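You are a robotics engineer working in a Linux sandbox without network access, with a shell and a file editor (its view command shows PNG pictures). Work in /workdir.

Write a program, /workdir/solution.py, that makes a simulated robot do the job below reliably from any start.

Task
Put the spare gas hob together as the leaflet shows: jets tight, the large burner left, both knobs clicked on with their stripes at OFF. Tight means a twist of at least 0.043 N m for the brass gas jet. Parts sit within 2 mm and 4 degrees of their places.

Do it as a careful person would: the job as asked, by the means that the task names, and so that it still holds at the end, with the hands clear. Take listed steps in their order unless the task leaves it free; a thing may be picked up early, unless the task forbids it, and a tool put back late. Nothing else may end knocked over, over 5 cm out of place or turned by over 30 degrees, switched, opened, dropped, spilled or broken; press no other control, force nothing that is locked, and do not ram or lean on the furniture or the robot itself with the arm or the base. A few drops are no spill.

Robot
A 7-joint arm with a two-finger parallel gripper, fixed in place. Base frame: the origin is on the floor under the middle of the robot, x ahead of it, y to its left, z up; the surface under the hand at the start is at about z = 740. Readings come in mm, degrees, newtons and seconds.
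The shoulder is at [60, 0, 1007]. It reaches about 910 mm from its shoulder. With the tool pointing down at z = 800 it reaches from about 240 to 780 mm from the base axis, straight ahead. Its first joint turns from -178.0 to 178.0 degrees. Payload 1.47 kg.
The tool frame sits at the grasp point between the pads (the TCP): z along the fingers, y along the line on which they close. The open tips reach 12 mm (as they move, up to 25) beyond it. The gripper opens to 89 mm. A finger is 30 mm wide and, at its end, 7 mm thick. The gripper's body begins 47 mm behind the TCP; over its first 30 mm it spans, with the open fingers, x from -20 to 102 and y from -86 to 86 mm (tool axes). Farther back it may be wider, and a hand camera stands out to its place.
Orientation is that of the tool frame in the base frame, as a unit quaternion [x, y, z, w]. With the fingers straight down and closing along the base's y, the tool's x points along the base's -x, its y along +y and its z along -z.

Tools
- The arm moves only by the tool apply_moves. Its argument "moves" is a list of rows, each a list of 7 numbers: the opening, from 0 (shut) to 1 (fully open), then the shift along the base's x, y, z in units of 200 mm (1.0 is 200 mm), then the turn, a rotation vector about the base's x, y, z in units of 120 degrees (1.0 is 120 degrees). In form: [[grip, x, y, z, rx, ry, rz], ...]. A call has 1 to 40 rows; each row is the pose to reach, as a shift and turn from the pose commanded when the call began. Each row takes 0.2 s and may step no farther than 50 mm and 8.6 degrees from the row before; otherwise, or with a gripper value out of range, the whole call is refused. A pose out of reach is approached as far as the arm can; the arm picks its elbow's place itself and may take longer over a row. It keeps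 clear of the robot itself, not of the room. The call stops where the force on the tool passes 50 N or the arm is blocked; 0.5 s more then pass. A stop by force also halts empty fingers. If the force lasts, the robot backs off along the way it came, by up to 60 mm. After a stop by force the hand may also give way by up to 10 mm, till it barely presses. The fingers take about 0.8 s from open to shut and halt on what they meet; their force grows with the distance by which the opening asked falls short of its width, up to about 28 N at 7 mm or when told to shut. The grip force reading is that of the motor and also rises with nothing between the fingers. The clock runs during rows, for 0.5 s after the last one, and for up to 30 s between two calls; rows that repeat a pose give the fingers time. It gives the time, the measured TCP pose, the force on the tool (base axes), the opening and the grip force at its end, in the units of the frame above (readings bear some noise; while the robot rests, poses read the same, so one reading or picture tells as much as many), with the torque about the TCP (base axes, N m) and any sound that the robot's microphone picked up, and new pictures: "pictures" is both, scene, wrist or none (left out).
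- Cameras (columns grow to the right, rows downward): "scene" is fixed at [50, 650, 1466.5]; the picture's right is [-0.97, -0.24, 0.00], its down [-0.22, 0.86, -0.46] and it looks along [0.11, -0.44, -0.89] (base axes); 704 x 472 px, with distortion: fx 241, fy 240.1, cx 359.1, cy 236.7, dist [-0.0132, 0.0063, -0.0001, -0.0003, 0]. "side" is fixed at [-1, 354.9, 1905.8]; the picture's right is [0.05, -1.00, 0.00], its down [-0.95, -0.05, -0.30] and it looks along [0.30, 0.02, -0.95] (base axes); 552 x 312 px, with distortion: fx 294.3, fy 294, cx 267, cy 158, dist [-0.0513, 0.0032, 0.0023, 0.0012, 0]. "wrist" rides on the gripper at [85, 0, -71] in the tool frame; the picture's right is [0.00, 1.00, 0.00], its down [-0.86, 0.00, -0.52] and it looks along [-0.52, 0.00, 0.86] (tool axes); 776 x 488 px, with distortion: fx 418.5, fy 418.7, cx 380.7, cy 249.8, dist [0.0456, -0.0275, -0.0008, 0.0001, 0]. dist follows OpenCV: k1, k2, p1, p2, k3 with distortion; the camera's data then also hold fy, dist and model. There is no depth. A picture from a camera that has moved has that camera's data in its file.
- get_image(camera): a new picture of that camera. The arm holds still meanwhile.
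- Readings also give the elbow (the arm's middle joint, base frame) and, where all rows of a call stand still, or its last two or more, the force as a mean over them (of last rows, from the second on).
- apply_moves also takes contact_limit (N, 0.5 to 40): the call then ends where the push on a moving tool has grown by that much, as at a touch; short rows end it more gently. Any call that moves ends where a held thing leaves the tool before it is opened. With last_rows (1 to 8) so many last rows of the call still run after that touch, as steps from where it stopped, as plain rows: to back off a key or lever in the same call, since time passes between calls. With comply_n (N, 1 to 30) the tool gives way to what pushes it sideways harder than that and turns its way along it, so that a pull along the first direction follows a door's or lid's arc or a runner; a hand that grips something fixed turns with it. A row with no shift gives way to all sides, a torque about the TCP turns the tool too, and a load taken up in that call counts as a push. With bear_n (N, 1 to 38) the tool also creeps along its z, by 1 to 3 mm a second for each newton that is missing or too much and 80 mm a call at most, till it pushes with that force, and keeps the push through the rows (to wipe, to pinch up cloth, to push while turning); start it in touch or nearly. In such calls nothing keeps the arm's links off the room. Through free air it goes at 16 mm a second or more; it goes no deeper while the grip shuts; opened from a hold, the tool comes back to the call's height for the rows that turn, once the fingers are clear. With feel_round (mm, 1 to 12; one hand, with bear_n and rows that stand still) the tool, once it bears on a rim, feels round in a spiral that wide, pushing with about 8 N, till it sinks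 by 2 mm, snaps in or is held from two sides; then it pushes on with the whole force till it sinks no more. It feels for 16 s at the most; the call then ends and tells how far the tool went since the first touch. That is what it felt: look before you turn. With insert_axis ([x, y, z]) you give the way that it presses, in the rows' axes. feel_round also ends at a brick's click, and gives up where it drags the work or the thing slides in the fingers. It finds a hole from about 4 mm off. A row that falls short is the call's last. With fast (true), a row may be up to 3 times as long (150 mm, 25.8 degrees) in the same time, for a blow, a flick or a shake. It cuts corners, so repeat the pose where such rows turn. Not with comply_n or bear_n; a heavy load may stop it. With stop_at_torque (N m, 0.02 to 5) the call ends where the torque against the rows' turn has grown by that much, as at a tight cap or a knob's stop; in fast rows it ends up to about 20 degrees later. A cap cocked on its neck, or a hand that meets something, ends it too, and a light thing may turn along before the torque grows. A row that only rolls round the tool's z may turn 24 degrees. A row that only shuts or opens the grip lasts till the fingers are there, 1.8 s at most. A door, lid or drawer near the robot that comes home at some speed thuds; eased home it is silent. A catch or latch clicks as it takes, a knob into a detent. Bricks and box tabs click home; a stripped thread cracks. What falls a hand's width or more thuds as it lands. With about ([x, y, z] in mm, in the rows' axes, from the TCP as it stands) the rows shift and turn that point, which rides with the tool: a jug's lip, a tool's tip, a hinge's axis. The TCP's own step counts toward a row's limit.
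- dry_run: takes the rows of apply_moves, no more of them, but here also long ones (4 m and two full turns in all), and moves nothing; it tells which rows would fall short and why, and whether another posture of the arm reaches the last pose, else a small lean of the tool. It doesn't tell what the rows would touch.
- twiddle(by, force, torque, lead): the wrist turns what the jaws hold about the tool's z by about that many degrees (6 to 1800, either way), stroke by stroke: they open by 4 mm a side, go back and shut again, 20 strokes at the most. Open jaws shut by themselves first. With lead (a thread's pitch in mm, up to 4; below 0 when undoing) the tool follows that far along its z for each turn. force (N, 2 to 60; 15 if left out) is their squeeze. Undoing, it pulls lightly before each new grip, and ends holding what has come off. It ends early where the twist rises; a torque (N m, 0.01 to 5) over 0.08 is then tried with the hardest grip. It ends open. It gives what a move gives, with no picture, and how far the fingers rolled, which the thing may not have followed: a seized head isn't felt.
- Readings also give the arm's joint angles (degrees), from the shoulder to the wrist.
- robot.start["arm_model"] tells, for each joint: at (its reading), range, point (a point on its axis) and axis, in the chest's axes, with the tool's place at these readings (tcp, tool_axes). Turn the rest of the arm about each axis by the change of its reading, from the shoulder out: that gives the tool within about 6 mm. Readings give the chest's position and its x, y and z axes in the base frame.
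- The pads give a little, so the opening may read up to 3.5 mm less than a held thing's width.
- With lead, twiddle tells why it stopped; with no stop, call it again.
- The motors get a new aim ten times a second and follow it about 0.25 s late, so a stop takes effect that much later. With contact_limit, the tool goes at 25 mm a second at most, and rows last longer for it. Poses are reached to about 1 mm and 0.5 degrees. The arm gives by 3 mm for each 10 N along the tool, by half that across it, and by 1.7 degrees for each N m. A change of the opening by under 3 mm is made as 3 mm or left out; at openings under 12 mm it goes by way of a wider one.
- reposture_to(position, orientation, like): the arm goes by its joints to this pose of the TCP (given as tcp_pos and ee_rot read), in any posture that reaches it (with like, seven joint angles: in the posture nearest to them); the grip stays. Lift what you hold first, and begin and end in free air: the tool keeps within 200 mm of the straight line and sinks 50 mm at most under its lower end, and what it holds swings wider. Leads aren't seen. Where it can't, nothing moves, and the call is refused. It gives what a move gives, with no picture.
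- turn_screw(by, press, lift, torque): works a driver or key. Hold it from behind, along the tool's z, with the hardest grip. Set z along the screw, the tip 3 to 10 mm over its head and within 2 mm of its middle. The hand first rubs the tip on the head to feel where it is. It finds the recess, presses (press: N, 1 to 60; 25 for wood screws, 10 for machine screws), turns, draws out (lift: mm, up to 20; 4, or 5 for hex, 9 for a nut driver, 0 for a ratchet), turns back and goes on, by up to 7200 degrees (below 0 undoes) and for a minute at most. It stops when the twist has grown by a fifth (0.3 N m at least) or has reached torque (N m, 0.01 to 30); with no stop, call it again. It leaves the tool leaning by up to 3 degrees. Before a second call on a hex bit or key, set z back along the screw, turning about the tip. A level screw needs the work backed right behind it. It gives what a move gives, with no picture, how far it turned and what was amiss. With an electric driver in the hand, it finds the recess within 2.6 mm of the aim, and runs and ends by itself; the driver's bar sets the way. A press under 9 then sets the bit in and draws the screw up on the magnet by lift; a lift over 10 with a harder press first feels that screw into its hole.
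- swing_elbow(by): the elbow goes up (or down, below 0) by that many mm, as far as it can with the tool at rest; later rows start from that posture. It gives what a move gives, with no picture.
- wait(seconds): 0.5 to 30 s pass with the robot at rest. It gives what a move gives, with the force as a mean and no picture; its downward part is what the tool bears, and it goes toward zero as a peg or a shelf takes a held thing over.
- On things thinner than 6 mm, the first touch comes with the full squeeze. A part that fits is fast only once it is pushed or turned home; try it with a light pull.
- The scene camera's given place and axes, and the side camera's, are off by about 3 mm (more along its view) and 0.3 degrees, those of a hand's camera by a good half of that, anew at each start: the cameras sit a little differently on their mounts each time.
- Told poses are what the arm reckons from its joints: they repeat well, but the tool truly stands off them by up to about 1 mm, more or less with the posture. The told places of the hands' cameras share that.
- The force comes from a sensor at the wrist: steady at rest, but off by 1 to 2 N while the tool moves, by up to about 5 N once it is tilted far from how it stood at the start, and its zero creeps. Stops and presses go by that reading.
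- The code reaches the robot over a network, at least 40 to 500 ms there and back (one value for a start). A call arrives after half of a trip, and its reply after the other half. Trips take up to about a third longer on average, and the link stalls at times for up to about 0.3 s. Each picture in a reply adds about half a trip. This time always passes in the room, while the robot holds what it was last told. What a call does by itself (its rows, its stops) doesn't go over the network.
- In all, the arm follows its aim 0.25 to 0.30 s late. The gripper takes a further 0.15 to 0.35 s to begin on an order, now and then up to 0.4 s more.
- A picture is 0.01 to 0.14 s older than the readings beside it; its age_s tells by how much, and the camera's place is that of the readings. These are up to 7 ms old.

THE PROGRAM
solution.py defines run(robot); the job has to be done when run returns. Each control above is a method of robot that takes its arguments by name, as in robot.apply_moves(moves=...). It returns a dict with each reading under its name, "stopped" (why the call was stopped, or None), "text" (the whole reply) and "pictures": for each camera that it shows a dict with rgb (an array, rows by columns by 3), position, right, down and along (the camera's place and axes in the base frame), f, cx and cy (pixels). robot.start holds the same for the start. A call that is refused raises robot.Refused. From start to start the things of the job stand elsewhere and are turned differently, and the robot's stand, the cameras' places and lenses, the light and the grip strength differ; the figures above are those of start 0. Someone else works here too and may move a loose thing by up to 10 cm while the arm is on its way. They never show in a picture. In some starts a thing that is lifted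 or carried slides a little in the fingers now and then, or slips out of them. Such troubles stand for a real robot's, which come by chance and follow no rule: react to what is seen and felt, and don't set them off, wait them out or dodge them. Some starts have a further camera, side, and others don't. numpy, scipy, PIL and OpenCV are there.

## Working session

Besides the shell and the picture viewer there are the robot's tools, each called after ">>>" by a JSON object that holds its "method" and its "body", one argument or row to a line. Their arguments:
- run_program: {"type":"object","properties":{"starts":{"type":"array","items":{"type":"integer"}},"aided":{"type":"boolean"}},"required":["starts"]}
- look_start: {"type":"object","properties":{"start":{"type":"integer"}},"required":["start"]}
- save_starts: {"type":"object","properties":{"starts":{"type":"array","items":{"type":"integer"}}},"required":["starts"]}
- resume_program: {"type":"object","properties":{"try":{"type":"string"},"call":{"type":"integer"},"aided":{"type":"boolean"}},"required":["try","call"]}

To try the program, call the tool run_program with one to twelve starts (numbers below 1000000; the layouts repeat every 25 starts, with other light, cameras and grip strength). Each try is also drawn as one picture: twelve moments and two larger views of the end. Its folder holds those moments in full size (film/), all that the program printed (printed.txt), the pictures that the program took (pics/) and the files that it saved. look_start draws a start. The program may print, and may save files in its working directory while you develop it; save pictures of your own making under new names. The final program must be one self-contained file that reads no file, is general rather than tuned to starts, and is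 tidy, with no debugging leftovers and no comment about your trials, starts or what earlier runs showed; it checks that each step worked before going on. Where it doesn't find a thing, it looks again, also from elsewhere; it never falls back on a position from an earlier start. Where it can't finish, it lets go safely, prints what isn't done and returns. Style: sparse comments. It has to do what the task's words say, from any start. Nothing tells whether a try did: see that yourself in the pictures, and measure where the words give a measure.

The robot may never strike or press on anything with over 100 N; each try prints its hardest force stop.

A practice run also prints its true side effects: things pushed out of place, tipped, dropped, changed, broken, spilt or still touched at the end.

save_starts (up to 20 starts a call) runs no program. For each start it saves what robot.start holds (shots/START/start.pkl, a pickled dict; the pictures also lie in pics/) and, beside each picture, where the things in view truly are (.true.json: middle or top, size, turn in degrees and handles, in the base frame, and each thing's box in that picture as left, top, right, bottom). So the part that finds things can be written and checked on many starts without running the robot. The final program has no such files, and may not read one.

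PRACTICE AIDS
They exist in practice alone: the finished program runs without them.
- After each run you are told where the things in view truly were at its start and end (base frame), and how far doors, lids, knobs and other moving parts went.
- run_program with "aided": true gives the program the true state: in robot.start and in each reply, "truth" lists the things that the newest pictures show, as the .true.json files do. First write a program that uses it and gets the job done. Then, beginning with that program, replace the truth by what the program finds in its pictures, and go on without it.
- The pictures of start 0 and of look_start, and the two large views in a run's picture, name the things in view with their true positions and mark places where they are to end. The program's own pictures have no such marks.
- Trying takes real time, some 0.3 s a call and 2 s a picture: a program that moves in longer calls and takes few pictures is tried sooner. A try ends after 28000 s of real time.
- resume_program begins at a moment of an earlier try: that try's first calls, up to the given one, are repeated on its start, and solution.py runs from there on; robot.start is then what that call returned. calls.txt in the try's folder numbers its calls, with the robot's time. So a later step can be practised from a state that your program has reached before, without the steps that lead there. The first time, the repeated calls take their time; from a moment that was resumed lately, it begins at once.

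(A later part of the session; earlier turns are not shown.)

```bash
cd /workdir && ls && wc -l src/*.py && cat mk.sh && cat ctx.sh && cat u9.py
```

```text
__pycache__
ba.py
bak1
bak2
bak3
bak4
bak5
base.py
before_tidy.py
brief.sh
cal0.pkl
caldata.pkl
cand034.py
cand036.py
ctx.sh
e1.py
e2.py
e_stand.py
end036.py
end041.py
endchk.py
ev.sh
faces.pkl
fix1.pkl
fix10.pkl
fix13.pkl
fix3.pkl
good029.py
good036.py
hobtrack.py
jlib.py
lay.py
lay2.py
lib.py
m.png
m2.png
mk.sh
names.py
o1.txt
o2.txt
pics
probe_c.py
probe_play.py
runs
shots
skins.pkl
solution.py
src
start0
stats.py
strays.pkl
t1.py
t10.py
t11.py
t12.py
t13.py
t14.py
t15.py
t16.py
t17.py
t18.py
t19.py
t2.py
t20.py
t21.py
t22.py
t23.py
t24.py
t25.py
t26.py
t27.py
t28.py
t29.py
t3.py
t30.py
t31.py
t32.py
t33.py
t4.py
t5.py
t6.py
t7.py
t8.py
t9.py
tol.py
u1.py
u10.py
u11.py
u12.py
u13.py
u14.py
u2.py
u3.py
u4.py
u5.py
u6.py
u7.py
u8.py
u9.py
vw.py
  117 src/a_geom.py
  119 src/b_arm.py
   91 src/c_vision.py
  113 src/d_hob.py
   89 src/dev.py
   36 src/drop.py
  281 src/e_parts.py
  102 src/e_search.py
  830 src/f_job.py
   22 src/stress.py
 1800 total
#!/bin/bash
# mk.sh [final]: build solution.py
cd /workdir; cat src/a_geom.py src/b_arm.py src/c_vision.py src/d_hob.py src/e_parts.py src/e_search.py src/f_job.py > solution.py
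[ "$1" = final ] || cat src/dev.py >> solution.py
[ -f "src/$1.py" ] && cat "src/$1.py" >> solution.py
python3 names.py; python3 -m py_compile solution.py && wc -l solution.py
#!/bin/bash
# ctx.sh RUN FROM TO : log between two call numbers
awk -v a=$2 -v b=$3 '$1+0>0{last=$1} last>=a && last<=b' runs/$1/log.txt | sed -E 's/ q \[[^]]*\]//; s/Mz \S+ //' | cut -c1-${4:-170}
import cv2,glob,sys,numpy as np
d=sys.argv[1];a,b=int(sys.argv[2]),int(sys.argv[3])
fs=[f for f in sorted(glob.glob(d+'/pics/*wrist.png'))][a:b]
ims=[]
for f in fs:
    im=cv2.resize(cv2.imread(f),(388,244),interpolation=cv2.INTER_AREA);cv2.putText(im,f[-13:-10],(4,18),0,.6,(0,255,255),2);ims.append(im)
while len(ims)%4: ims.append(ims[0]*0)
cv2.imwrite('m.png',np.vstack([np.hstack(ims[i:i+4]) for i in range(0,len(ims),4)]))
```

```bash
cd /workdir && cat src/f_job.py
```

```text
LEFT, RIGHT = -1, 1
STEPS = ([(part, side) for part in (JET, TUBE, RING) for side in (LEFT, RIGHT)]
         + [(LARGE_CROWN, LEFT), (SMALL_CROWN, RIGHT), (LARGE_CAP, LEFT), (SMALL_CAP, RIGHT)]
         + [(part, side) for part in (SUPPORT, KNOB) for side in (LEFT, RIGHT)])
CALIBRATION = ((0, 25, 190), (80, 25, 230), (80, 0, 210), (0, 0, 180), (-80, 0, 210), (-80, 25, 230))
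SURVEY = ((-430, -10), (-400, -220), (-140, -230), (140, -230), (400, -220), (430, -10))
ROUND_HOB = ((88, -40), (235, -30), (130, -200), (0, -200), (-130, -200), (-88, -40), (-235, -30))
BENCH = vec(0, -112, 0)
PITCHES = (-42, 38)
PINS = [(side * BURNER_X + x, y) for side in (LEFT, RIGHT)
        for x, y in [(0, SPINDLE_Y), *product((-62.5, 62.5), repeat=2)]]
HOB = Solid((*np.add(HOB_BODY, (-4, 4, -4, 4)), -100, .3), *[(x - 5, x + 5, y - 5, y + 5, -9, 11) for x, y in PINS])

# Per kind of part. tips: height of the finger tips over its foot; room: for each open finger;
# entry, short: how high over its seat it may first touch and may stay;
# score, match: the least that counts as the part in a close picture, upright and in any attitude;
# band: from where to where its widest wall reaches; lying: its tilt once it has fallen over;
# topple: the tilt from which it still drops upright; cover: the part that hides it or holds it captive.
Handling = namedtuple('Handling', 'tips room entry short score match band lying topple cover')
HANDLING = {'jet': Handling(5, 5, 7, 4.7, .4, 1, (0, 18), 90, 3, 'tube'),
            'tube': Handling(8, 5, 19, 2.5, .4, .6, (0, 26), 90, 12, 'crown'),
            'ring': Handling(6.8, 5.5, 27, 3, .6, .53, None, 180, 0, 'crown'),
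            'crown': Handling(3, 6, 10, 2.5, .4, .58, (8, 18), 180, 69, 'cap'),
            'cap': Handling(7, 6, 8, 2.7, .7, .66, (6.5, 13.5), 180, 69, None),
            'support': Handling(44, 7, 10, 3.2, .6, .48, None, 180, 0, None),
            'knob': Handling(14, 6, 11, 3.5, .4, .55, (0, 11), 127, 48, None)}

# width: of what the fingers take; ready: the part may be fitted from this grip.
Grasp = namedtuple('Grasp', 'hand width ready')


def kind(part):
    return part.name.split()[-1]


def handling(part):
    return HANDLING[kind(part)]


def tilt_of(pose):
    return np.degrees(np.arccos(np.clip(pose.R[2, 2], -1, 1)))


def level_of(p):
    return TABLE if p[2] < HOB_TOP - 15 else HOB_TOP


def hand_points(opening):
    """Points on the fingers, the body and the camera in the tool frame."""
    backs = (0, 7, 14, 20, 26, 32, 42, 51, 60)
    fingers = [(x, side * (opening / 2 + y), tip(opening) - back) for x in np.linspace(-15, 15, 5) for side in (-1, 1)
               for back in backs for y in (0, np.interp(back, (0, 20, 32, 60), (7, 10, 15, 33)))]
    body = [(x, y, -47) for x in np.linspace(-20, 105, 8) for y in np.linspace(-1, 1, 9) * (86 if x < 30 else 40)]
    return np.array(fingers + body)


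def gripping(point, R, width):
    """The hand's pose that has point between its finger tips, near their lower corner if the hand leans."""
    back = 11 * np.clip((R[:, 0] @ UP) / .4, -1, 1)
    return Pose(point + UP * (15 - abs(back)) * abs(R[2, 0]) - R @ vec(-back, 0, tip(width)), R)


def release(part, axis):
    """The hand's pitch for putting down a part with this axis in the tool frame, and the tilt that is then left.

    The part ends upright if that tilt is within its topple angle, else lying.
    """
    if abs(axis[1]) > .7:
        return 0., 90.
    angle = np.degrees(np.arctan2(axis[0], -axis[2]))
    pitch = np.clip(angle, *PITCHES)
    if abs(angle - pitch) > handling(part).topple:
        pitch = np.clip(min((wrap(angle + way * handling(part).lying) for way in (-1, 1)), key=abs), *PITCHES)
    return pitch, abs(wrap(angle - pitch))


def upright_grasps(part, pose):
    """Grasps, as (cost, grasp), from which a part that stands upright, or a ring or support that leans, is fitted."""
    foot, radial, tips = pose.p, azimuth(pose.p), handling(part).tips
    lean = Rotation.align_vectors([pose.R[:, 2]], [UP])[0].as_matrix()
    for pitch in (0,) if part is JET else (0, 10, 20, 30, 38) + (-15,) * bool(tilt_of(pose) > 1):
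        if part is KNOB or part is SUPPORT:
            headings = bearing(lean.T @ pose.R[:, 0]) + np.arange(0, 360, 180 if part is KNOB else 90)
            ways = [(6 * abs(pitch) + (60 * k if part is KNOB else abs(wrap(heading - radial)) / 6), heading,
                     along(heading) * (-48 if part is SUPPORT else 0)) for k, heading in enumerate(headings)]
        else:
            ways = [(abs(pitch) * (5 if part is RING else 1) + abs(swing) / 15, radial + swing,
                     along(radial + swing + 90) * offset)
                    for swing in range(-135, 136, 15) for offset in ((-54.5, 54.5) if part is RING else (0,))]
        for cost, heading, offset in ways:
            hand = gripping(UP * tips + offset, tool(heading, pitch), part.width)
            yield cost, Grasp(Pose(foot + lean @ hand.p, lean @ hand.R), part.width, True)


def wall_grasps(part, pose, level, on_bench):
    """Grasps, as (cost, grasp), across a round part in any attitude, by which it is put down better."""
    axis, (low, high) = pose.R[:, 2], handling(part).band
    width = 2 * norm(part.solid.edges[:, :2]).max()
    centre, flat = pose.p + axis * (low + high) / 2, along(bearing(axis) + 90)
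    ways = [(turn(axis * spin) @ flat, width, axis * (high - low) / 2, 0) for spin in range(0, 360, 15)]
    if part is JET or part is TUBE:
        ways += [(way * axis, part.height, flat * width / 4, 70) for way in (-1, 1)]
    shift, depth = np.reshape(np.meshgrid(np.arange(-13.3, 13), (-.8, 1, 3, 4.5, 5.8, 8, 10)), (2, -1))
    for (y, width, wall, extra), pitch in product(ways, (-20, 0, 10, 20, 30, 38) + (45, 70) * on_bench):
        heading, roll = bearing(-y) - 90, -np.degrees(np.arcsin(np.clip(y[2], -1, 1)))
        if abs(roll) > 31 or not wrist_allows(centre, heading, pitch):
            continue
        R = turn(along(heading) * roll) @ tool(heading, pitch)
        inside = np.c_[shift, 0 * shift, tip(width) - depth]
        contact = inside[:, None] + np.linspace(-1, 1, 19)[:, None] * (wall @ R)
        hold = ((abs(contact[..., 0]) < 14) & (contact[..., 2] < tip(width) - 1.5)).mean(1) * 2 * norm(wall)
        corners = np.array(list(product((-15, 15), (-width / 2 - 12, width / 2 + 12), [tip(width)]))) - inside[:, None]
        clear = (centre[2] + corners @ R[2]).min(1) - level
        last, left = release(part, axis @ R)
        up = tool(0, last)[2]
        drop = ((points_of(part, pose) - centre) @ R @ up).min() - (corners @ up).min(1)
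        posture = (abs(roll) + (abs(pitch) + abs(last)) / 2
                   + abs(wrap(heading - azimuth(centre)) - 90 * (pitch > 40)) / 20)
        outcome = (.6 * left if left <= handling(part).topple
                   else .7 * abs(left - handling(part).lying) + 30 + 120 * on_bench)
        looseness = .7 * abs(shift) + 3 * (9 - np.minimum(hold, 9)) + 1.5 * (6 - np.minimum(depth, 6))
        cost = extra + posture + outcome + looseness + 25 * np.maximum(drop + 1.1, 0)
        for i in np.flatnonzero((hold > 2.5) & (clear > .7)):
            yield cost[i], Grasp(Pose(centre - R @ inside[i], R), width, False)


class Job:
    def __init__(self, robot):
        self.robot, self.arm = robot, Arm(robot)
        self.fix, self.gains = np.zeros(6), np.ones(3)
        self.hob, self.held, self.last_axis = None, None, UP
        self.surveyed, self.visited, self.fitted, self.confirmed = [], [], [], []
        self.leads, self.origins, self.strays = {}, {}, set()
        self.setbacks, self.misses = 0, 0

    # Places

    def on_hob(self, place):
        return self.hob.p + self.hob.R @ place

    def in_hob_frame(self, p):
        return (p - self.hob.p) @ self.hob.R

    @property
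    def back(self):
        return bearing(self.hob.R[:, 1])

    def place_of(self, part, side):
        p = self.on_hob(vec(side * BURNER_X, SPINDLE_Y if part is KNOB else 0, part.seat))
        return Pose(p, Rz(self.back))

    def over_hob(self, p, margin=0.):
        (x, y, _), (x0, x1, y0, y1) = np.moveaxis(self.in_hob_frame(p), -1, 0), HOB_BODY
        return (x > x0 - margin) & (x < x1 + margin) & (y > y0 - margin) & (y < y1 + margin)

    def below(self, p):
        return at_height(p, HOB_TOP if self.over_hob(p) else TABLE)

    def on_bench(self, p):
        return bool(norm((p - self.on_hob(BENCH))[:2]) < 35)

    @property
    def headroom(self):
        """The height above which nothing stands on the table or the hob."""
        return HOB_TOP + max([11] + [part.seat + part.height for part, _ in self.fitted])

    @property
    def cruise(self):
        """The height at which the empty hand travels."""
        return self.headroom + 42 + 55 * (self.arm.wary and bool(self.strays - {JET.name}))

    def depth_in_hob(self, points):
        """How deep points reach into the hob or what is fitted to it."""
        depths = [HOB.depth(self.in_hob_frame(points))]
        for part, side in self.fitted:
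            p, R = self.place_of(part, side)
            depths.append(part.solid.depth((points - p) @ R) + (6 if part is SUPPORT else 1.5))
        return np.max(depths)

    def intrusion(self, hand, opening):
        """How deep the hand would reach into the hob, its parts, the leaflet or past the table's ends."""
        points = hand_points(opening) @ hand.R.T + hand.p
        x, y, z = self.in_hob_frame(points).T
        return max(0., self.depth_in_hob(points), np.minimum(300 - abs(x), y - 150 - .35 * z).max(), abs(x).max() - 660)

    # Looking

    def snap(self):
        picture = self.robot.get_image(camera='wrist')['pictures']['wrist']
        return View(picture, self.arm.measured, self.arm.width, self.fix, self.gains)

    def viewpoint(self, target, distance, twist=0., pitch=25):
        """A pose within reach from which the camera looks at target, from as straight above as it can."""
        side = 1 if self.in_hob_frame(target)[0] > 0 else -1
        for extra, lean, swing in product((0, 40, 90), range(pitch, 60, 5), (0, 30, -30, 60, -60, 90)):
            R = tool(azimuth(target) + twist + side * swing, lean)
            p = target - R @ (GAZE * (distance + extra) + CAMERA)
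            pose = Pose(at_height(p, max(p[2], 822)), R)
            if within_reach(pose, 12) and self.intrusion(pose, 89) == 0:
                return pose
        raise OutOfReach('the hand finds no place to look from')

    def look_at(self, target, distance, twist=0., pitch=25, opening=89):
        pose = self.viewpoint(target, distance, twist, pitch)
        self.arm.rise(self.cruise)
        self.arm.opening = opening
        self.arm.travel(pose, self.cruise, empty=True)
        return self.snap()

    def find_hob(self, afresh=False):
        pictures = {} if afresh else self.robot.start['pictures']
        views = [View(picture, self.arm.measured if name == 'wrist' else None) for name, picture in pictures.items()]
        for direction in (None, 0, -25, 25, -50, 50):
            if direction is not None:
                self.arm.rise(950)
                self.arm.unfold(direction)
                self.arm.go(SHOULDER + Rz(direction) @ vec(400, 0, 100), tool(direction, 45))
                views = [self.snap()]
            guess = guess_hob(views) if views else None
            if guess is not None:
                self.hob = guess
                self.arm.unfold(azimuth(guess.p))
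                if self.locate_hob():
                    return
        raise GaveUp('the hob is not to be found')

    def locate_hob(self):
        """Finds the hob afresh by its words, from higher up if need be."""
        for distance, twist in ((250, 0), (330, 0), (330, 50), (330, -50)):
            view = self.look_at(self.on_hob(vec(20, -100, 0)), distance, twist)
            rough = search_words(view, self.hob)
            sightings = read_words(view, rough) if rough else []
            if len(sightings) >= 2 and np.ptp([place[0] for _, place, _ in sightings]) > 100:
                self.update_hob(fit_hob(sightings, rough)[0])
                return True
        return False

    def update_hob(self, hob):
        swing = rotvec(hob.R @ self.hob.R.T)
        share = .25 if norm(hob.p - self.hob.p) < 3 and norm(swing) < 1 else 1
        self.hob = Pose(self.hob.p + share * (hob.p - self.hob.p), turn(share * swing) @ self.hob.R)

    def calibrate(self):
        """Views of the words from several sides tell how the hand camera really sits."""
        for extra in (0, 25, 50):
            views = [self.look_at(self.on_hob(vec(20, -103, 0)), distance + extra, twist, pitch)
                     for twist, pitch, distance in CALIBRATION]
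            self.gains = self.gains * white_balance(views, self.hob)
            self.survey()
            readings = [read_words(view, self.hob) for view in views + self.surveyed]
            sightings = sum(readings, [])
            if sum(map(bool, readings[:len(views)])) >= 5 and len(sightings) >= 10:
                hob, fix, misses = fit_hob(sightings, self.hob, self.fix)
                if np.percentile(misses, 80) < 1.5:
                    self.hob, self.fix = hob, fix
                    return
            self.watch_hob()

    def hob_unmoved(self, view):
        misses = [norm(view.project(self.on_hob(place)) - pixel) * norm(self.on_hob(place) - view.eye) / view.data['f']
                  for _, place, pixel in read_words(view, self.hob)]
        return bool(misses) and np.median(misses) < 3

    def track_hob(self, view):
        """Refines the hob's pose from a picture; False if that does not show the hob in its place."""
        sightings = read_words(view, self.hob)
        if len(sightings) < 2 or np.ptp([place[0] for _, place, _ in sightings]) < 100:
            return self.hob_unmoved(view)
        hob, _, misses = fit_hob(sightings, self.hob)
        if misses.max() > 1.5:
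            return False
        self.update_hob(hob)
        return True

    def watch_hob(self, place=vec(15, -55, 0), distance=275, twist=0):
        """A picture of the hob's top, after which the hob's pose is sure."""
        def look():
            target = self.on_hob(place)
            return self.look_at(target, distance, twist + wrap(self.back - azimuth(target)), opening=3)

        view = look()
        if self.track_hob(view):
            return view
        if not self.locate_hob():
            self.find_hob(afresh=True)
        return look()

    def survey(self, shift=0.):
        places = [vec(x + shift * np.sign(x), y + shift, TABLE - HOB_TOP) for x, y in SURVEY]
        self.surveyed, self.visited = [self.look_at(self.on_hob(place), 350) for place in places], []

    def behind_hob(self, p, view):
        return p[2] < HOB_TOP and self.over_hob(p + (view.eye - p) * (HOB_TOP - p[2]) / (view.eye[2] - p[2]))

    def on_table(self, p):
        """Whether p lies over the table, clear of the leaflet and the hob's gas inlet."""
        x, y, _ = self.in_hob_frame(p)
< truncated lines 300-499 >
...ot ready)
        self.held = Held(part, inside, axes, width)
        if ready and tilt_of(pose) < 1 and place[2] == TABLE:
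            self.origins[part.name] = pose

    def has_part(self):
        return self.held is not None and self.arm.width > max(self.held.width - 3, 1)

    def held_at(self, hand):
        """The held part's pose when the hand is at this one."""
        return Pose(hand.p + hand.R @ self.held.p, hand.R @ self.held.R)

    def is_fast(self):
        """A light pull on the gripped part; a loose one comes up with it."""
        arm, start = self.arm, self.arm.p
        if not arm.go(start + UP * 12, step=1.5, contact_limit=9 if self.held.part is SUPPORT else 4):
            return False
        arm.go(start)
        return True

    def ease_out(self):
        """Lifts a part that lies against a burner up and away from it."""
        middle = middle_of(self.held.part, self.held_at(self.arm.measured))
        for side in (LEFT, RIGHT):
            away = (middle - self.place_of(JET, side).p) * FLAT
            if 20 < norm(away) < 75:
                self.arm.go(self.arm.p + UP * 16 + away / norm(away) * 10, step=2, contact_limit=8)

    def resting(self, place, R):
        """The hand's pose that has the held part rest on a level surface at place."""
        pose = self.held_at(Pose(0, R))
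        return Pose(place - at_height(middle_of(self.held.part, pose), points_of(self.held.part, pose)[:, 2].min()), R)

    def carry(self, hand, least=0.):
        """Brings the hand over this pose, with the held part clear of everything."""
        height = max(least, *[self.resting(UP * (self.headroom + 20), R).p[2] for R in (self.arm.R, hand.R)])
        self.arm.travel(Pose(at_height(hand.p, height), hand.R), height)
        if not self.has_part():
            raise Trouble(f'the {self.held.part.name} is no longer in the fingers')

    def carry_to_hob(self, hand):
        """As carry, but makes sure that the hob is still there. Returns a picture from over the pose."""
        self.carry(hand)
        view = self.snap()
        if self.setbacks >= 3 or self.hob_unmoved(view):
            return view
        for x in (20, -30):
            self.carry(Pose(self.on_hob(vec(x, -125, 0)), tool(self.back, np.clip(pitch_of(hand.R), 0, 20))), 880)
            if self.hob_unmoved(self.snap()):
                self.carry(hand)
                return self.snap()
        self.put_back()
        raise Trouble('the hob is not to be seen in its place')

    def let_go(self):
        pose = self.held_at(self.arm.measured)
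        self.leads[self.held.part.name], self.last_axis = [self.below(middle_of(self.held.part, pose))], pose.R[:, 2]
        self.arm.grip(min(self.arm.width + 9, 89))
        self.held = None

    def resting_hand(self, place, headings=()):
        """A pose that puts the held part down at place, as upright as may be; these headings are preferred."""
        pitch, now = release(self.held.part, self.held.R[:, 2])[0], heading_of(self.arm.R) - azimuth(self.arm.p)
        others = azimuth(place) + now + np.array(sorted(range(-180, 180, 10), key=abs))
        hands = [self.resting(place, tool(heading, pitch)) for heading in (*headings, *others)
                 if wrist_allows(place, heading, pitch)]
        return min(hands, key=lambda hand: max(1.5, self.intrusion(Pose(hand.p + UP * 3, hand.R), self.arm.width + 9))
                   + 100 * (not within_reach(hand)))

    def put_down(self, hand):
        arm = self.arm
        self.carry(hand)
        arm.descend(at_height(arm.p, min(arm.p[2], hand.p[2] + 18)))
        if not arm.lower(hand.p[2] - 8, step=1.5):
            arm.lower(self.resting(UP * (TABLE - 8), arm.R).p[2], step=2)
        self.let_go()

    def put_back(self):
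        """Puts the held part where such a part was last taken from the table."""
        origin = self.origins.get(self.held.part.name)
        headings = bearing(origin.R[:, 0]) + np.arange(0, 360, 90) if origin and self.held.part is SUPPORT else ()
        hand = origin and self.resting_hand(origin.p, headings)
        self.put_down(hand if hand and within_reach(hand) else self.resting_hand(self.on_hob(BENCH)))

    def put_on_bench(self, headings=()):
        """Puts the held part between the spindles: upright if it can, else so that a low hand can take it."""
        part, bench = self.held.part, self.on_hob(BENCH)
        pitch, left = release(part, self.held.R[:, 2])
        if left > handling(part).topple and handling(part).lying < 180:
            headings = [self.back + (50 if part is KNOB else 90) + 180 - bearing(tool(0, pitch) @ self.held.R[:, 2])]
        if left > 3:
            self.strays.add(part.name)
        hand = self.resting_hand(bench, headings)
        if not self.over_hob(self.arm.p):
            self.carry_to_hob(hand)
        self.put_down(hand)

    def draw_near(self):
        """Slides the gripped support along the hob's side till an upright hand reaches it."""
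        arm = self.arm
        upright, way = tool(heading_of(arm.R)), -self.hob.R[:, 1]
        start = arm.p + arm.R[:, 2] * 25 + UP * 115
        distance = next((d for d in range(30, 160, 10) if within_reach(Pose(start + way * d, upright), 15)), 160)
        arm.go(arm.p + UP * 1.5)
        arm.go(arm.p + way * distance, step=5, contact_limit=12)
        self.let_go()

    # Fitting

    def in_hand(self, view):
        """How far forward the held part seems to sit in the hand, and the share of its outline that fits."""
        ahead, across = along(heading_of(view.hand.R)), view.hand.R[:, 1]
        give = np.array([[*ahead * 5, 0, 0, 0], [*across, 0, 0, 0], [0, 0, 0, *across * 3]])
        pose, share = fit_outline([view], self.held.part.outline, self.held_at(view.hand), give)
        return (pose.p - view.hand.p) @ view.hand.R[:, 0], share

    def has_slid(self, first, view):
        (before, was), (now, share) = self.in_hand(first), self.in_hand(view)
        return share < .55 * was or abs(now - before) > 2.5

    def aim(self, part, side):
        """The hand's pose that puts the held part in its place."""
        place, pitch = self.place_of(part, side).p, release(part, self.held.R[:, 2])[0]
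        swings = vec(0, 30, -30, 60, -60, 45, -45, 15, -15)
        headings = [self.back] if part is KNOB or part is SUPPORT else azimuth(place) + swings
        hands = [Pose(place - R @ self.held.p, R) for R in [tool(heading, pitch) for heading in headings]]
        free = (hand for hand in hands if within_reach(hand, 12) and self.intrusion(hand, self.arm.width + 9) < 2)
        return next(free, hands[0])

    def lower_home(self, part, hand):
        """Lowers the held part to its seat, feeling for the way in where it catches. Returns how far short it is."""
        arm, z = self.arm, hand.p[2]
        arm.descend(hand.p + UP * (handling(part).entry + 3), hand.R)
        arm.lower(z - 6)
        for reach in (2, 3.5):
            if arm.p[2] < z + handling(part).short:
                break
            arm.send([Pose(arm.p, arm.R)] * 3, bear_n=4, feel_round=reach, insert_axis=[0, 0, -1])
            arm.lower(z - 6)
        return arm.p[2] - z

    def centre(self):
        """Feels a seated cap's play both ways and leaves it in the middle; that centres the parts under it too."""
        arm = self.arm
        arm.go(arm.p + UP * 2)
        for way in self.hob.R.T[:2]:
            start, ends = arm.p, []
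            for reach in (9, -9, 9):
                arm.go(start + way * reach, step=1.2, contact_limit=3.5)
                ends.append(arm.p)
            arm.go(np.mean(ends[1:], 0))
        arm.go(arm.p - UP * 1.7)

    def start_thread(self):
        for _ in range(2):
            self.arm.send([Pose(self.arm.p, Rz(-12 * k) @ self.arm.R) for k in range(1, 6)], bear_n=3)
        if not self.is_fast():
            raise Trouble('the jet has not caught its thread')

    def tighten(self):
        arm = self.arm
        arm.grip(22)
        self.held = None
        arm.go(arm.p, Rz(azimuth(arm.p) - heading_of(arm.R)) @ arm.R)
        for _ in range(4):
            arm.adopt(self.robot.twiddle(by=1200, force=15, torque=.07, lead=1.))
            if 'rose to the torque' in arm.reply['text']:
                break
            if arm.reply['stopped']:
                raise Trouble(arm.reply['stopped'])
        arm.opening = arm.width
        rest = self.robot.wait(seconds=.5)['moment'][2]
        arm.grip(0)
        twist = 0.
        for _ in range(12):
            arm.send([Pose(arm.p, Rz(-2.5) @ arm.R)] * 2)
            twist = arm.reply['moment'][2] - rest
            if twist > .065:
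                break
        arm.grip(22)
        if twist <= .065:
            raise Trouble('the jet is not tight')

    def click_on(self):
        for force in (14, 24, 33, 40):
            self.arm.lower(self.arm.p[2] - 30, limit=force, step=1)
            if 'snap' in self.arm.reply['text'] or 'click' in self.arm.reply['text']:
                break
        else:
            if not self.is_fast():
                raise Trouble('the knob did not click on')
        self.let_go()

    def put_in_place(self, part, side):
        first, hand = self.snap(), self.aim(part, side)
        if self.has_slid(first, self.carry_to_hob(hand)) and self.setbacks < 5:
            raise Trouble(f'the {part.name} has slid in the fingers')
        short = self.lower_home(part, hand)
        if short > handling(part).short or (short < -2.5 and part in CROWNS + CAPS):
            self.arm.wary = True
            self.clear_hand()
            self.inspect()
            raise Trouble(f'the {part.name} does not find its seat')
        if part is JET:
            self.start_thread()
            self.tighten()
        elif part is KNOB:
            self.click_on()
        else:
            if part in CAPS:
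                self.centre()
            self.let_go()

    def advance(self, part, side):
        """Takes the part one stage on; True once it is fitted."""
        pose, view = self.find(part, side)
        in_place = tilt_of(pose) < 1 and norm(pose.p - self.place_of(part, side).p) < (1.2 if part in CAPS else 3.5)
        if in_place and part is not JET and part is not KNOB:
            self.confirmed.append((part, side))
            return True
        grasp = self.choose_grasp(part, pose, view)
        self.grip(part, pose, grasp)
        self.misses = 0
        if in_place and self.is_fast():
            self.confirmed.append((part, side))
            self.tighten() if part is JET else self.let_go()
            return True
        self.ease_out()
        if not grasp.ready:
            self.put_on_bench()
        elif part is KNOB and self.held.R[0, 0] < 0:
            self.put_on_bench([self.back + 90])
        elif part is SUPPORT and tilt_of(pose) < 1 and pitch_of(grasp.hand.R) > 5 and level_of(pose.p) == TABLE:
            self.draw_near()
        else:
            self.put_in_place(part, side)
            return True
        return False

    def sits_right(self, view, part, side):
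        place = self.place_of(part, side)
        pose, share = fit_outline([view], part.outline, place, on_level(part))
        return share > .55 and norm(pose.p - place.p) < 3.5 and norm(rotvec(pose.R @ place.R.T)) < 4

    def inspect(self):
        """Looks whether the fitted parts sit right, and strikes off those that don't."""
        view = self.watch_hob()
        covers = [(kind(part), side) for part, side in self.fitted]
        for part, side in self.fitted[::-1]:
            hidden = (handling(part).cover, side) in covers
            if hidden or (part, side) in self.confirmed or self.sits_right(view, part, side):
                continue
            place = vec(side * 50, -110 if part is KNOB else -70, 0)
            if not any(self.sits_right(self.watch_hob(place, 235, twist), part, side) for twist in (0, 40)):
                print(f'the {part.name} does not sit right')
                self.fitted.remove((part, side))
                self.leads[part.name] = [self.below(self.place_of(part, side).p)]
                self.strays.add(part.name)
                self.arm.wary = True

    def clear_hand(self):
        """Leaves the hand empty and in free air."""
        arm = self.arm
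        if self.has_part():
            if self.held.part in (JET, KNOB) and self.over_hob(arm.p) and self.is_fast():
                self.let_go()
            elif self.held.part in (RING, SUPPORT):
                self.put_back()
            else:
                self.put_down(self.resting_hand(self.on_hob(BENCH)))
        elif self.held:
            self.leads[self.held.part.name] = [self.below(middle_of(self.held.part, self.held_at(arm.measured)))]
            self.strays.add(self.held.part.name)
            self.held = None
        elif arm.opening == 0:
            arm.grip(min(arm.width + 9, 89))
        arm.rise(self.cruise)

    def run(self):
        self.find_hob()
        self.calibrate()
        setbacks, troubled = Counter(), False
        while troubled or len(self.fitted) < len(STEPS):
            part, side = next((step for step in STEPS if step not in self.fitted), STEPS[-1])
            self.setbacks = setbacks[part.name, side]
            if self.setbacks >= 10:
                raise GaveUp(f'the {part.name} would not go on')
            try:
                if troubled:
                    self.clear_hand()
                    self.watch_hob()
                    troubled = False
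                elif self.advance(part, side):
                    self.fitted.append((part, side))
                    self.leads.pop(part.name, None)
                    if all(step in self.fitted for step in STEPS if step[0] is part):
                        self.strays.discard(part.name)
                    self.arm.wary = bool(self.strays)
                    self.inspect()
                    setbacks[part.name, side] += 1
                else:
                    setbacks[part.name, side] += .25
            except (Trouble, self.robot.Refused) as trouble:
                print(f'{trouble}; trying again')
                setbacks[part.name, side] += 1
                if self.held is None:
                    self.strays.add(part.name)
                    self.misses += 1
                self.arm.wary = troubled = True

    def withdraw(self):
        for _ in range(3):
            try:
                if self.hob is not None:
                    self.clear_hand()
                self.arm.rise(950)
                return
            except (Trouble, self.robot.Refused) as trouble:
                print(trouble)


def run(robot):
    job = Job(robot)
    try:
        job.run()
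    except (Trouble, GaveUp, robot.Refused) as trouble:
        print(trouble)
    finally:
        job.withdraw()
        for part, side in STEPS:
            if (part, side) not in job.fitted:
                print(f"Not done: the {'left' if side == LEFT else 'right'} {part.name}")
```

```bash
cd /workdir && sed -n 295,505p src/f_job.py
```

```text
        return p[2] < HOB_TOP and self.over_hob(p + (view.eye - p) * (HOB_TOP - p[2]) / (view.eye[2] - p[2]))

    def on_table(self, p):
        """Whether p lies over the table, clear of the leaflet and the hob's gas inlet."""
        x, y, _ = self.in_hob_frame(p)
        return abs(x) < 680 and -380 < y < (160 if abs(x) < 280 else 300) and not (170 < x < 215 and 10 < y < 60)

    def is_loose(self, part, p, view):
        """Whether a part that seems to stand at p can be a loose one."""
        if level_of(p) == TABLE:
            return self.on_table(p) and not self.over_hob(p, 4) and not self.behind_hob(p + UP * part.face, view)
        taken = [self.place_of(other, side).p for other, side in self.fitted if other.name == part.name]
        return self.over_hob(p) and all(norm((other - p)[:2]) > 15 for other in taken)

    def sightings(self, view, part, half, levels):
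        """Loose parts of a kind in a picture, as (score, pose)."""
        found = []
        for level in levels:
            centre = view.eye + view.axes[2] * (level - view.eye[2]) / view.axes[2][2]
            if level > TABLE and not self.over_hob(centre, 40):
                continue
            crowns = [pose.p for other in CROWNS if part is JET or part is TUBE
                      for score, pose in spot(view, other, centre, half) if score > .4]
            found += [(score, pose) for score, pose in spot(view, part, centre, half)
                      if self.is_loose(part, pose.p, view) and all(norm((p - pose.p)[:2]) > 38 for p in crowns)]
        return found

    def examine(self, part, p):
        """Looks closely round p for a part that rests on a level. Returns its exact pose and the picture, or None."""
        levels = (TABLE, HOB_TOP, HOB_TOP + part.seat) if part.seat > 5 else (TABLE, HOB_TOP)
        for twist in (0, 0, 65, -65, 110):
            distance = {'support': 255, 'ring': 205}.get(kind(part), 185 if level_of(p) == TABLE else 160 + part.seat)
            view = self.look_at(at_height(p, level_of(p)), distance, twist)
            found = [(score, pose) for score, pose in self.sightings(view, part, 180, levels)
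                     if score > handling(part).score]
            if not found:
                return None
            pose = max(found, key=lambda f: f[0] - norm((f[1].p - p)[:2]) / 100)[1]
            if norm((pose.p - p)[:2]) < 30:
                exact = measure(view, part, pose)
                if exact is not None:
                    return exact, view
            p = pose.p
        return None

    def look_round(self, part, p, half):
        """Possible poses of a part that lies anyhow within half of p, from pictures taken on three sides."""
        views = [self.look_at(p, 190 + max(half / 2, norm(part.solid.edges[:, :3]).max()), twist, pitch, opening=3)
                 for twist, pitch in ((65, 0), (-65, 0), (0, 25))]
        levels = [(TABLE + z, lambda q: ~self.over_hob(q, -10)) for z in (0, 6, 13)]
        levels += [(HOB_TOP + z, lambda q: self.over_hob(q, 10)) for z in (0, 4, 8, 13, 19, 26)]
        known = [(other, self.place_of(other, side)) for other, side in self.fitted]
        poses = [pose for share, pose in fallen_poses(views, part, p + UP * 10, half, levels, known)
                 if share > handling(part).match and self.is_possible(part, pose)]
        return poses, views[-1]

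    def is_possible(self, part, pose):
        points, middle = points_of(part, pose), middle_of(part, pose)
        twins = [middle_of(other, self.place_of(other, side)) for other, side in self.fitted
                 if kind(other) == kind(part)]
        borne = self.over_hob(points).any() or (points[:, 2].min() < TABLE + 20 and self.on_table(middle))
        return (borne and points[:, 2].min() > TABLE - 4 and self.depth_in_hob(points) < 8.5
                and all(norm(middle - twin) > 11 for twin in twins))

    def settled(self, part, pose):
        """The pose made exact where the part lies on the table or the hob as such parts do."""
        if part is TUBE and abs(pose.R[2, 2]) < .85 and pose.R[:, 2] @ self.last_axis < 0:
            pose = turned_over(pose, 13)
        middle = middle_of(part, pose)
        if abs(tilt_of(pose) - handling(part).lying) < 10:
            R = turn(along(bearing(pose.R[:, 2]) + 90) * (handling(part).lying - tilt_of(pose))) @ pose.R
            flat = Pose(middle - R[:, 2] * part.height / 2, R)
            gap = points_of(part, flat)[:, 2].min() - level_of(middle)
            if abs(gap) < 3.5:
                return Pose(flat.p - UP * gap, R)
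        return pose

    def examine_fallen(self, part, p):
        """As examine, for a part in any attitude."""
        poses, view = self.look_round(part, at_height(p, level_of(p)), 99)
        if poses and norm((middle_of(part, poses[0]) - p)[:2]) > 40:
            p = middle_of(part, poses[0])
            poses, view = self.look_round(part, at_height(p, level_of(p)), 15)
        if not poses:
            return self.examine(part, p)
        pose = self.settled(part, poses[0])
        upright = tilt_of(pose) < 20 and self.examine(part, pose.p)
        if upright and (tilt_of(pose) < 8 or norm(middle_of(part, upright[0]) - middle_of(part, pose)) < 3.5):
            return upright
        return (pose, view) if tilt_of(pose) > 4 or pose.p[2] > TABLE + 4 else None

    def ranked_leads(self, part, side, dead_ends):
        """Places not yet visited where the survey shows something like the part, the likeliest first."""
        shapes = [KNOB_FROM_AFAR if part is KNOB else part]
        if part.name in self.strays and part in (TUBE, *CROWNS):
            shapes.append(blob(part))
        ranked = [(min(score, .85) + .05 * np.tanh(side * self.in_hob_frame(pose.p)[0] / 200)
                   - .25 * (pose.p[2] > TABLE) - .15 * sum(norm(pose.p - other) < 60 for other in dead_ends), pose.p)
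                  for view, shape in product(self.surveyed, shapes)
                  for score, pose in self.sightings(view, shape, 320, (TABLE, HOB_TOP))
                  if score > .75 * handling(part).score]
        leads = []
        for _, p in sorted(ranked, key=lambda r: -r[0]):
            if all(norm(p - other) > 25 for other in leads + [place for other, place in self.visited if other is part]):
                leads.append(p)
        return leads[:6]

    def find(self, part, side):
        """The pose of a loose part of this kind, and a close picture of it."""
        leads, dead_ends = self.leads.pop(part.name, []), []
        if leads and part.name in self.strays and self.over_hob(leads[0], 30):
            leads += [self.on_hob(vec(way * BURNER_X, -40, 0)) for way in (side, -side)]
        for search in range(5):
            if search > 1:
                self.survey(shift=(0, 50, -40)[search - 2])
                self.surveyed.append(self.look_at(self.on_hob(vec(0, -30, 0)), 300))
            if search > 2:
                self.strays.add(part.name)
            if search:
                leads = self.ranked_leads(part, side, dead_ends)
            if search == 3 and part is not JET:
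                leads += [self.below(self.on_hob(vec(x * side, y, 0))) for x, y in ROUND_HOB]
            examine = self.examine_fallen if part.name in self.strays and part is not JET else self.examine
            for p in leads:
                self.visited.append((part, p))
                try:
                    found = examine(part, p)
                except OutOfReach:
                    found = None
                if found:
                    return found
                dead_ends.append(p)
        raise GaveUp(f'the {part.name} is not to be found')

    # Gripping

    def clutter(self, view, hand, width, opening):
        """How much that is not bare table lies where the open fingers come down."""
        x, y = np.meshgrid(np.linspace(-20, 20, 11), np.linspace(width / 2 + 4, opening / 2 + 24, 10))
        weight = np.tile(ramp(y, opening / 2 + 26, opening / 2 + 8), (2, 1))
        R = Rz(heading_of(hand.R))
        foot = at_height(hand.p + hand.R[:, 2] * tip(opening), TABLE + 10)
        points = foot + np.tile(x, (2, 1))[..., None] * R[:, 0] + np.vstack([y, -y])[..., None] * R[:, 1]
        rgb, seen = view.sample(view.project(points))
        return float(((1 - materials(rgb)['red']) * seen * weight).sum() / weight.sum())

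    def choose_grasp(self, part, pose, view):
        middle = middle_of(part, pose)
        level, options = level_of(points_of(part, pose).min(0)), []
        if tilt_of(pose) < 1 or not handling(part).band:
            options += upright_grasps(part, pose)
        if handling(part).band:
            detour = 200 if options else 0
            options += [(cost + detour, grasp) for cost, grasp in wall_grasps(part, pose, level, self.on_bench(middle))]
        ranked = []
        for cost, grasp in sorted(options, key=lambda o: o[0]):
            if ranked and cost > min(r[0] for r in ranked) + 12:
                break
            hand, opening = grasp.hand, grasp.width + 2 * handling(part).room
            if within_reach(hand) and within_reach(Pose(at_height(hand.p, self.headroom + 45), hand.R), 0):
                depth = max(self.intrusion(hand, opening), self.intrusion(hand, grasp.width))
                if depth > 12:
                    continue
                cost += 60 * depth + 100 * (depth > 0)
                if level == TABLE and part is not SUPPORT and not (part is KNOB and grasp.ready):
                    cost += 150 * self.clutter(view, hand, grasp.width, opening)
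                ranked.append((cost, grasp))
        if not ranked:
            raise Trouble(f'the {part.name} is out of reach')
        ranked.sort(key=lambda r: r[0])
        close = [grasp for cost, grasp in ranked if cost < ranked[0][0] + 12]
        return close[self.misses % len(close)]

    def still_there(self, view, part, pose):
        if self.behind_hob(pose.p, view):
            return True
        if part is JET:
            rgb, seen, _ = view.plan(middle_of(JET, pose), 5, .5)
            return np.maximum(materials(rgb)['brass'], ~seen).mean() > .4
        now, share = fit_outline([view], part.outline, pose, on_level(part))
        return share > .4 and norm(now.p - pose.p) < 3

    def grip(self, part, pose, grasp):
        arm, (hand, width, ready), points = self.arm, grasp, points_of(part, pose)
        place = at_height(middle_of(part, pose), level_of(points.min(0)))
        self.leads[part.name] = [place]
        self.visited += [(other, place) for other, _ in STEPS]
        arm.rise(self.cruise)
        arm.opening = width + 2 * handling(part).room
        arm.wary |= self.intrusion(hand, arm.opening) > 0
        way = (UP - hand.R[:, 1] * hand.R[2, 1]) / (1 - hand.R[2, 1] ** 2)
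        tips = (hand.p + hand_points(width) @ hand.R.T)[:, 2].min()
        above = Pose(hand.p + way * (points[:, 2].max() - tips + 12), hand.R)
        arm.travel(above, max(above.p[2], self.cruise), empty=True)
        if (part is JET or tilt_of(pose) < 1) and self.misses < 3 and not self.still_there(self.snap(), part, pose):
            raise Trouble(f'the {part.name} is no longer where it was')
        if arm.go(hand.p - way * 3 * (hand.R[2, 0] > .8), step=2.5, contact_limit=3):
            if arm.p[2] > hand.p[2] + 2.5:
                raise Trouble(f'the fingers met something beside the {part.name}')
            arm.go(arm.p + UP * 1.1)
        arm.grip(0)
        if not max(width - 3, 1) < arm.width < width + 2.5:
            raise Trouble(f'the fingers did not get the {part.name}')
        inside, axes = arm.R.T @ (pose.p - arm.p), arm.R.T @ pose.R
        inside[1] = np.sign(inside[1]) * 53.4 if part is RING else -axes[1, 2] * part.height / 2 * (not ready)
        self.held = Held(part, inside, axes, width)
        if ready and tilt_of(pose) < 1 and place[2] == TABLE:
            self.origins[part.name] = pose

    def has_part(self):
        return self.held is not None and self.arm.width > max(self.held.width - 3, 1)
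```

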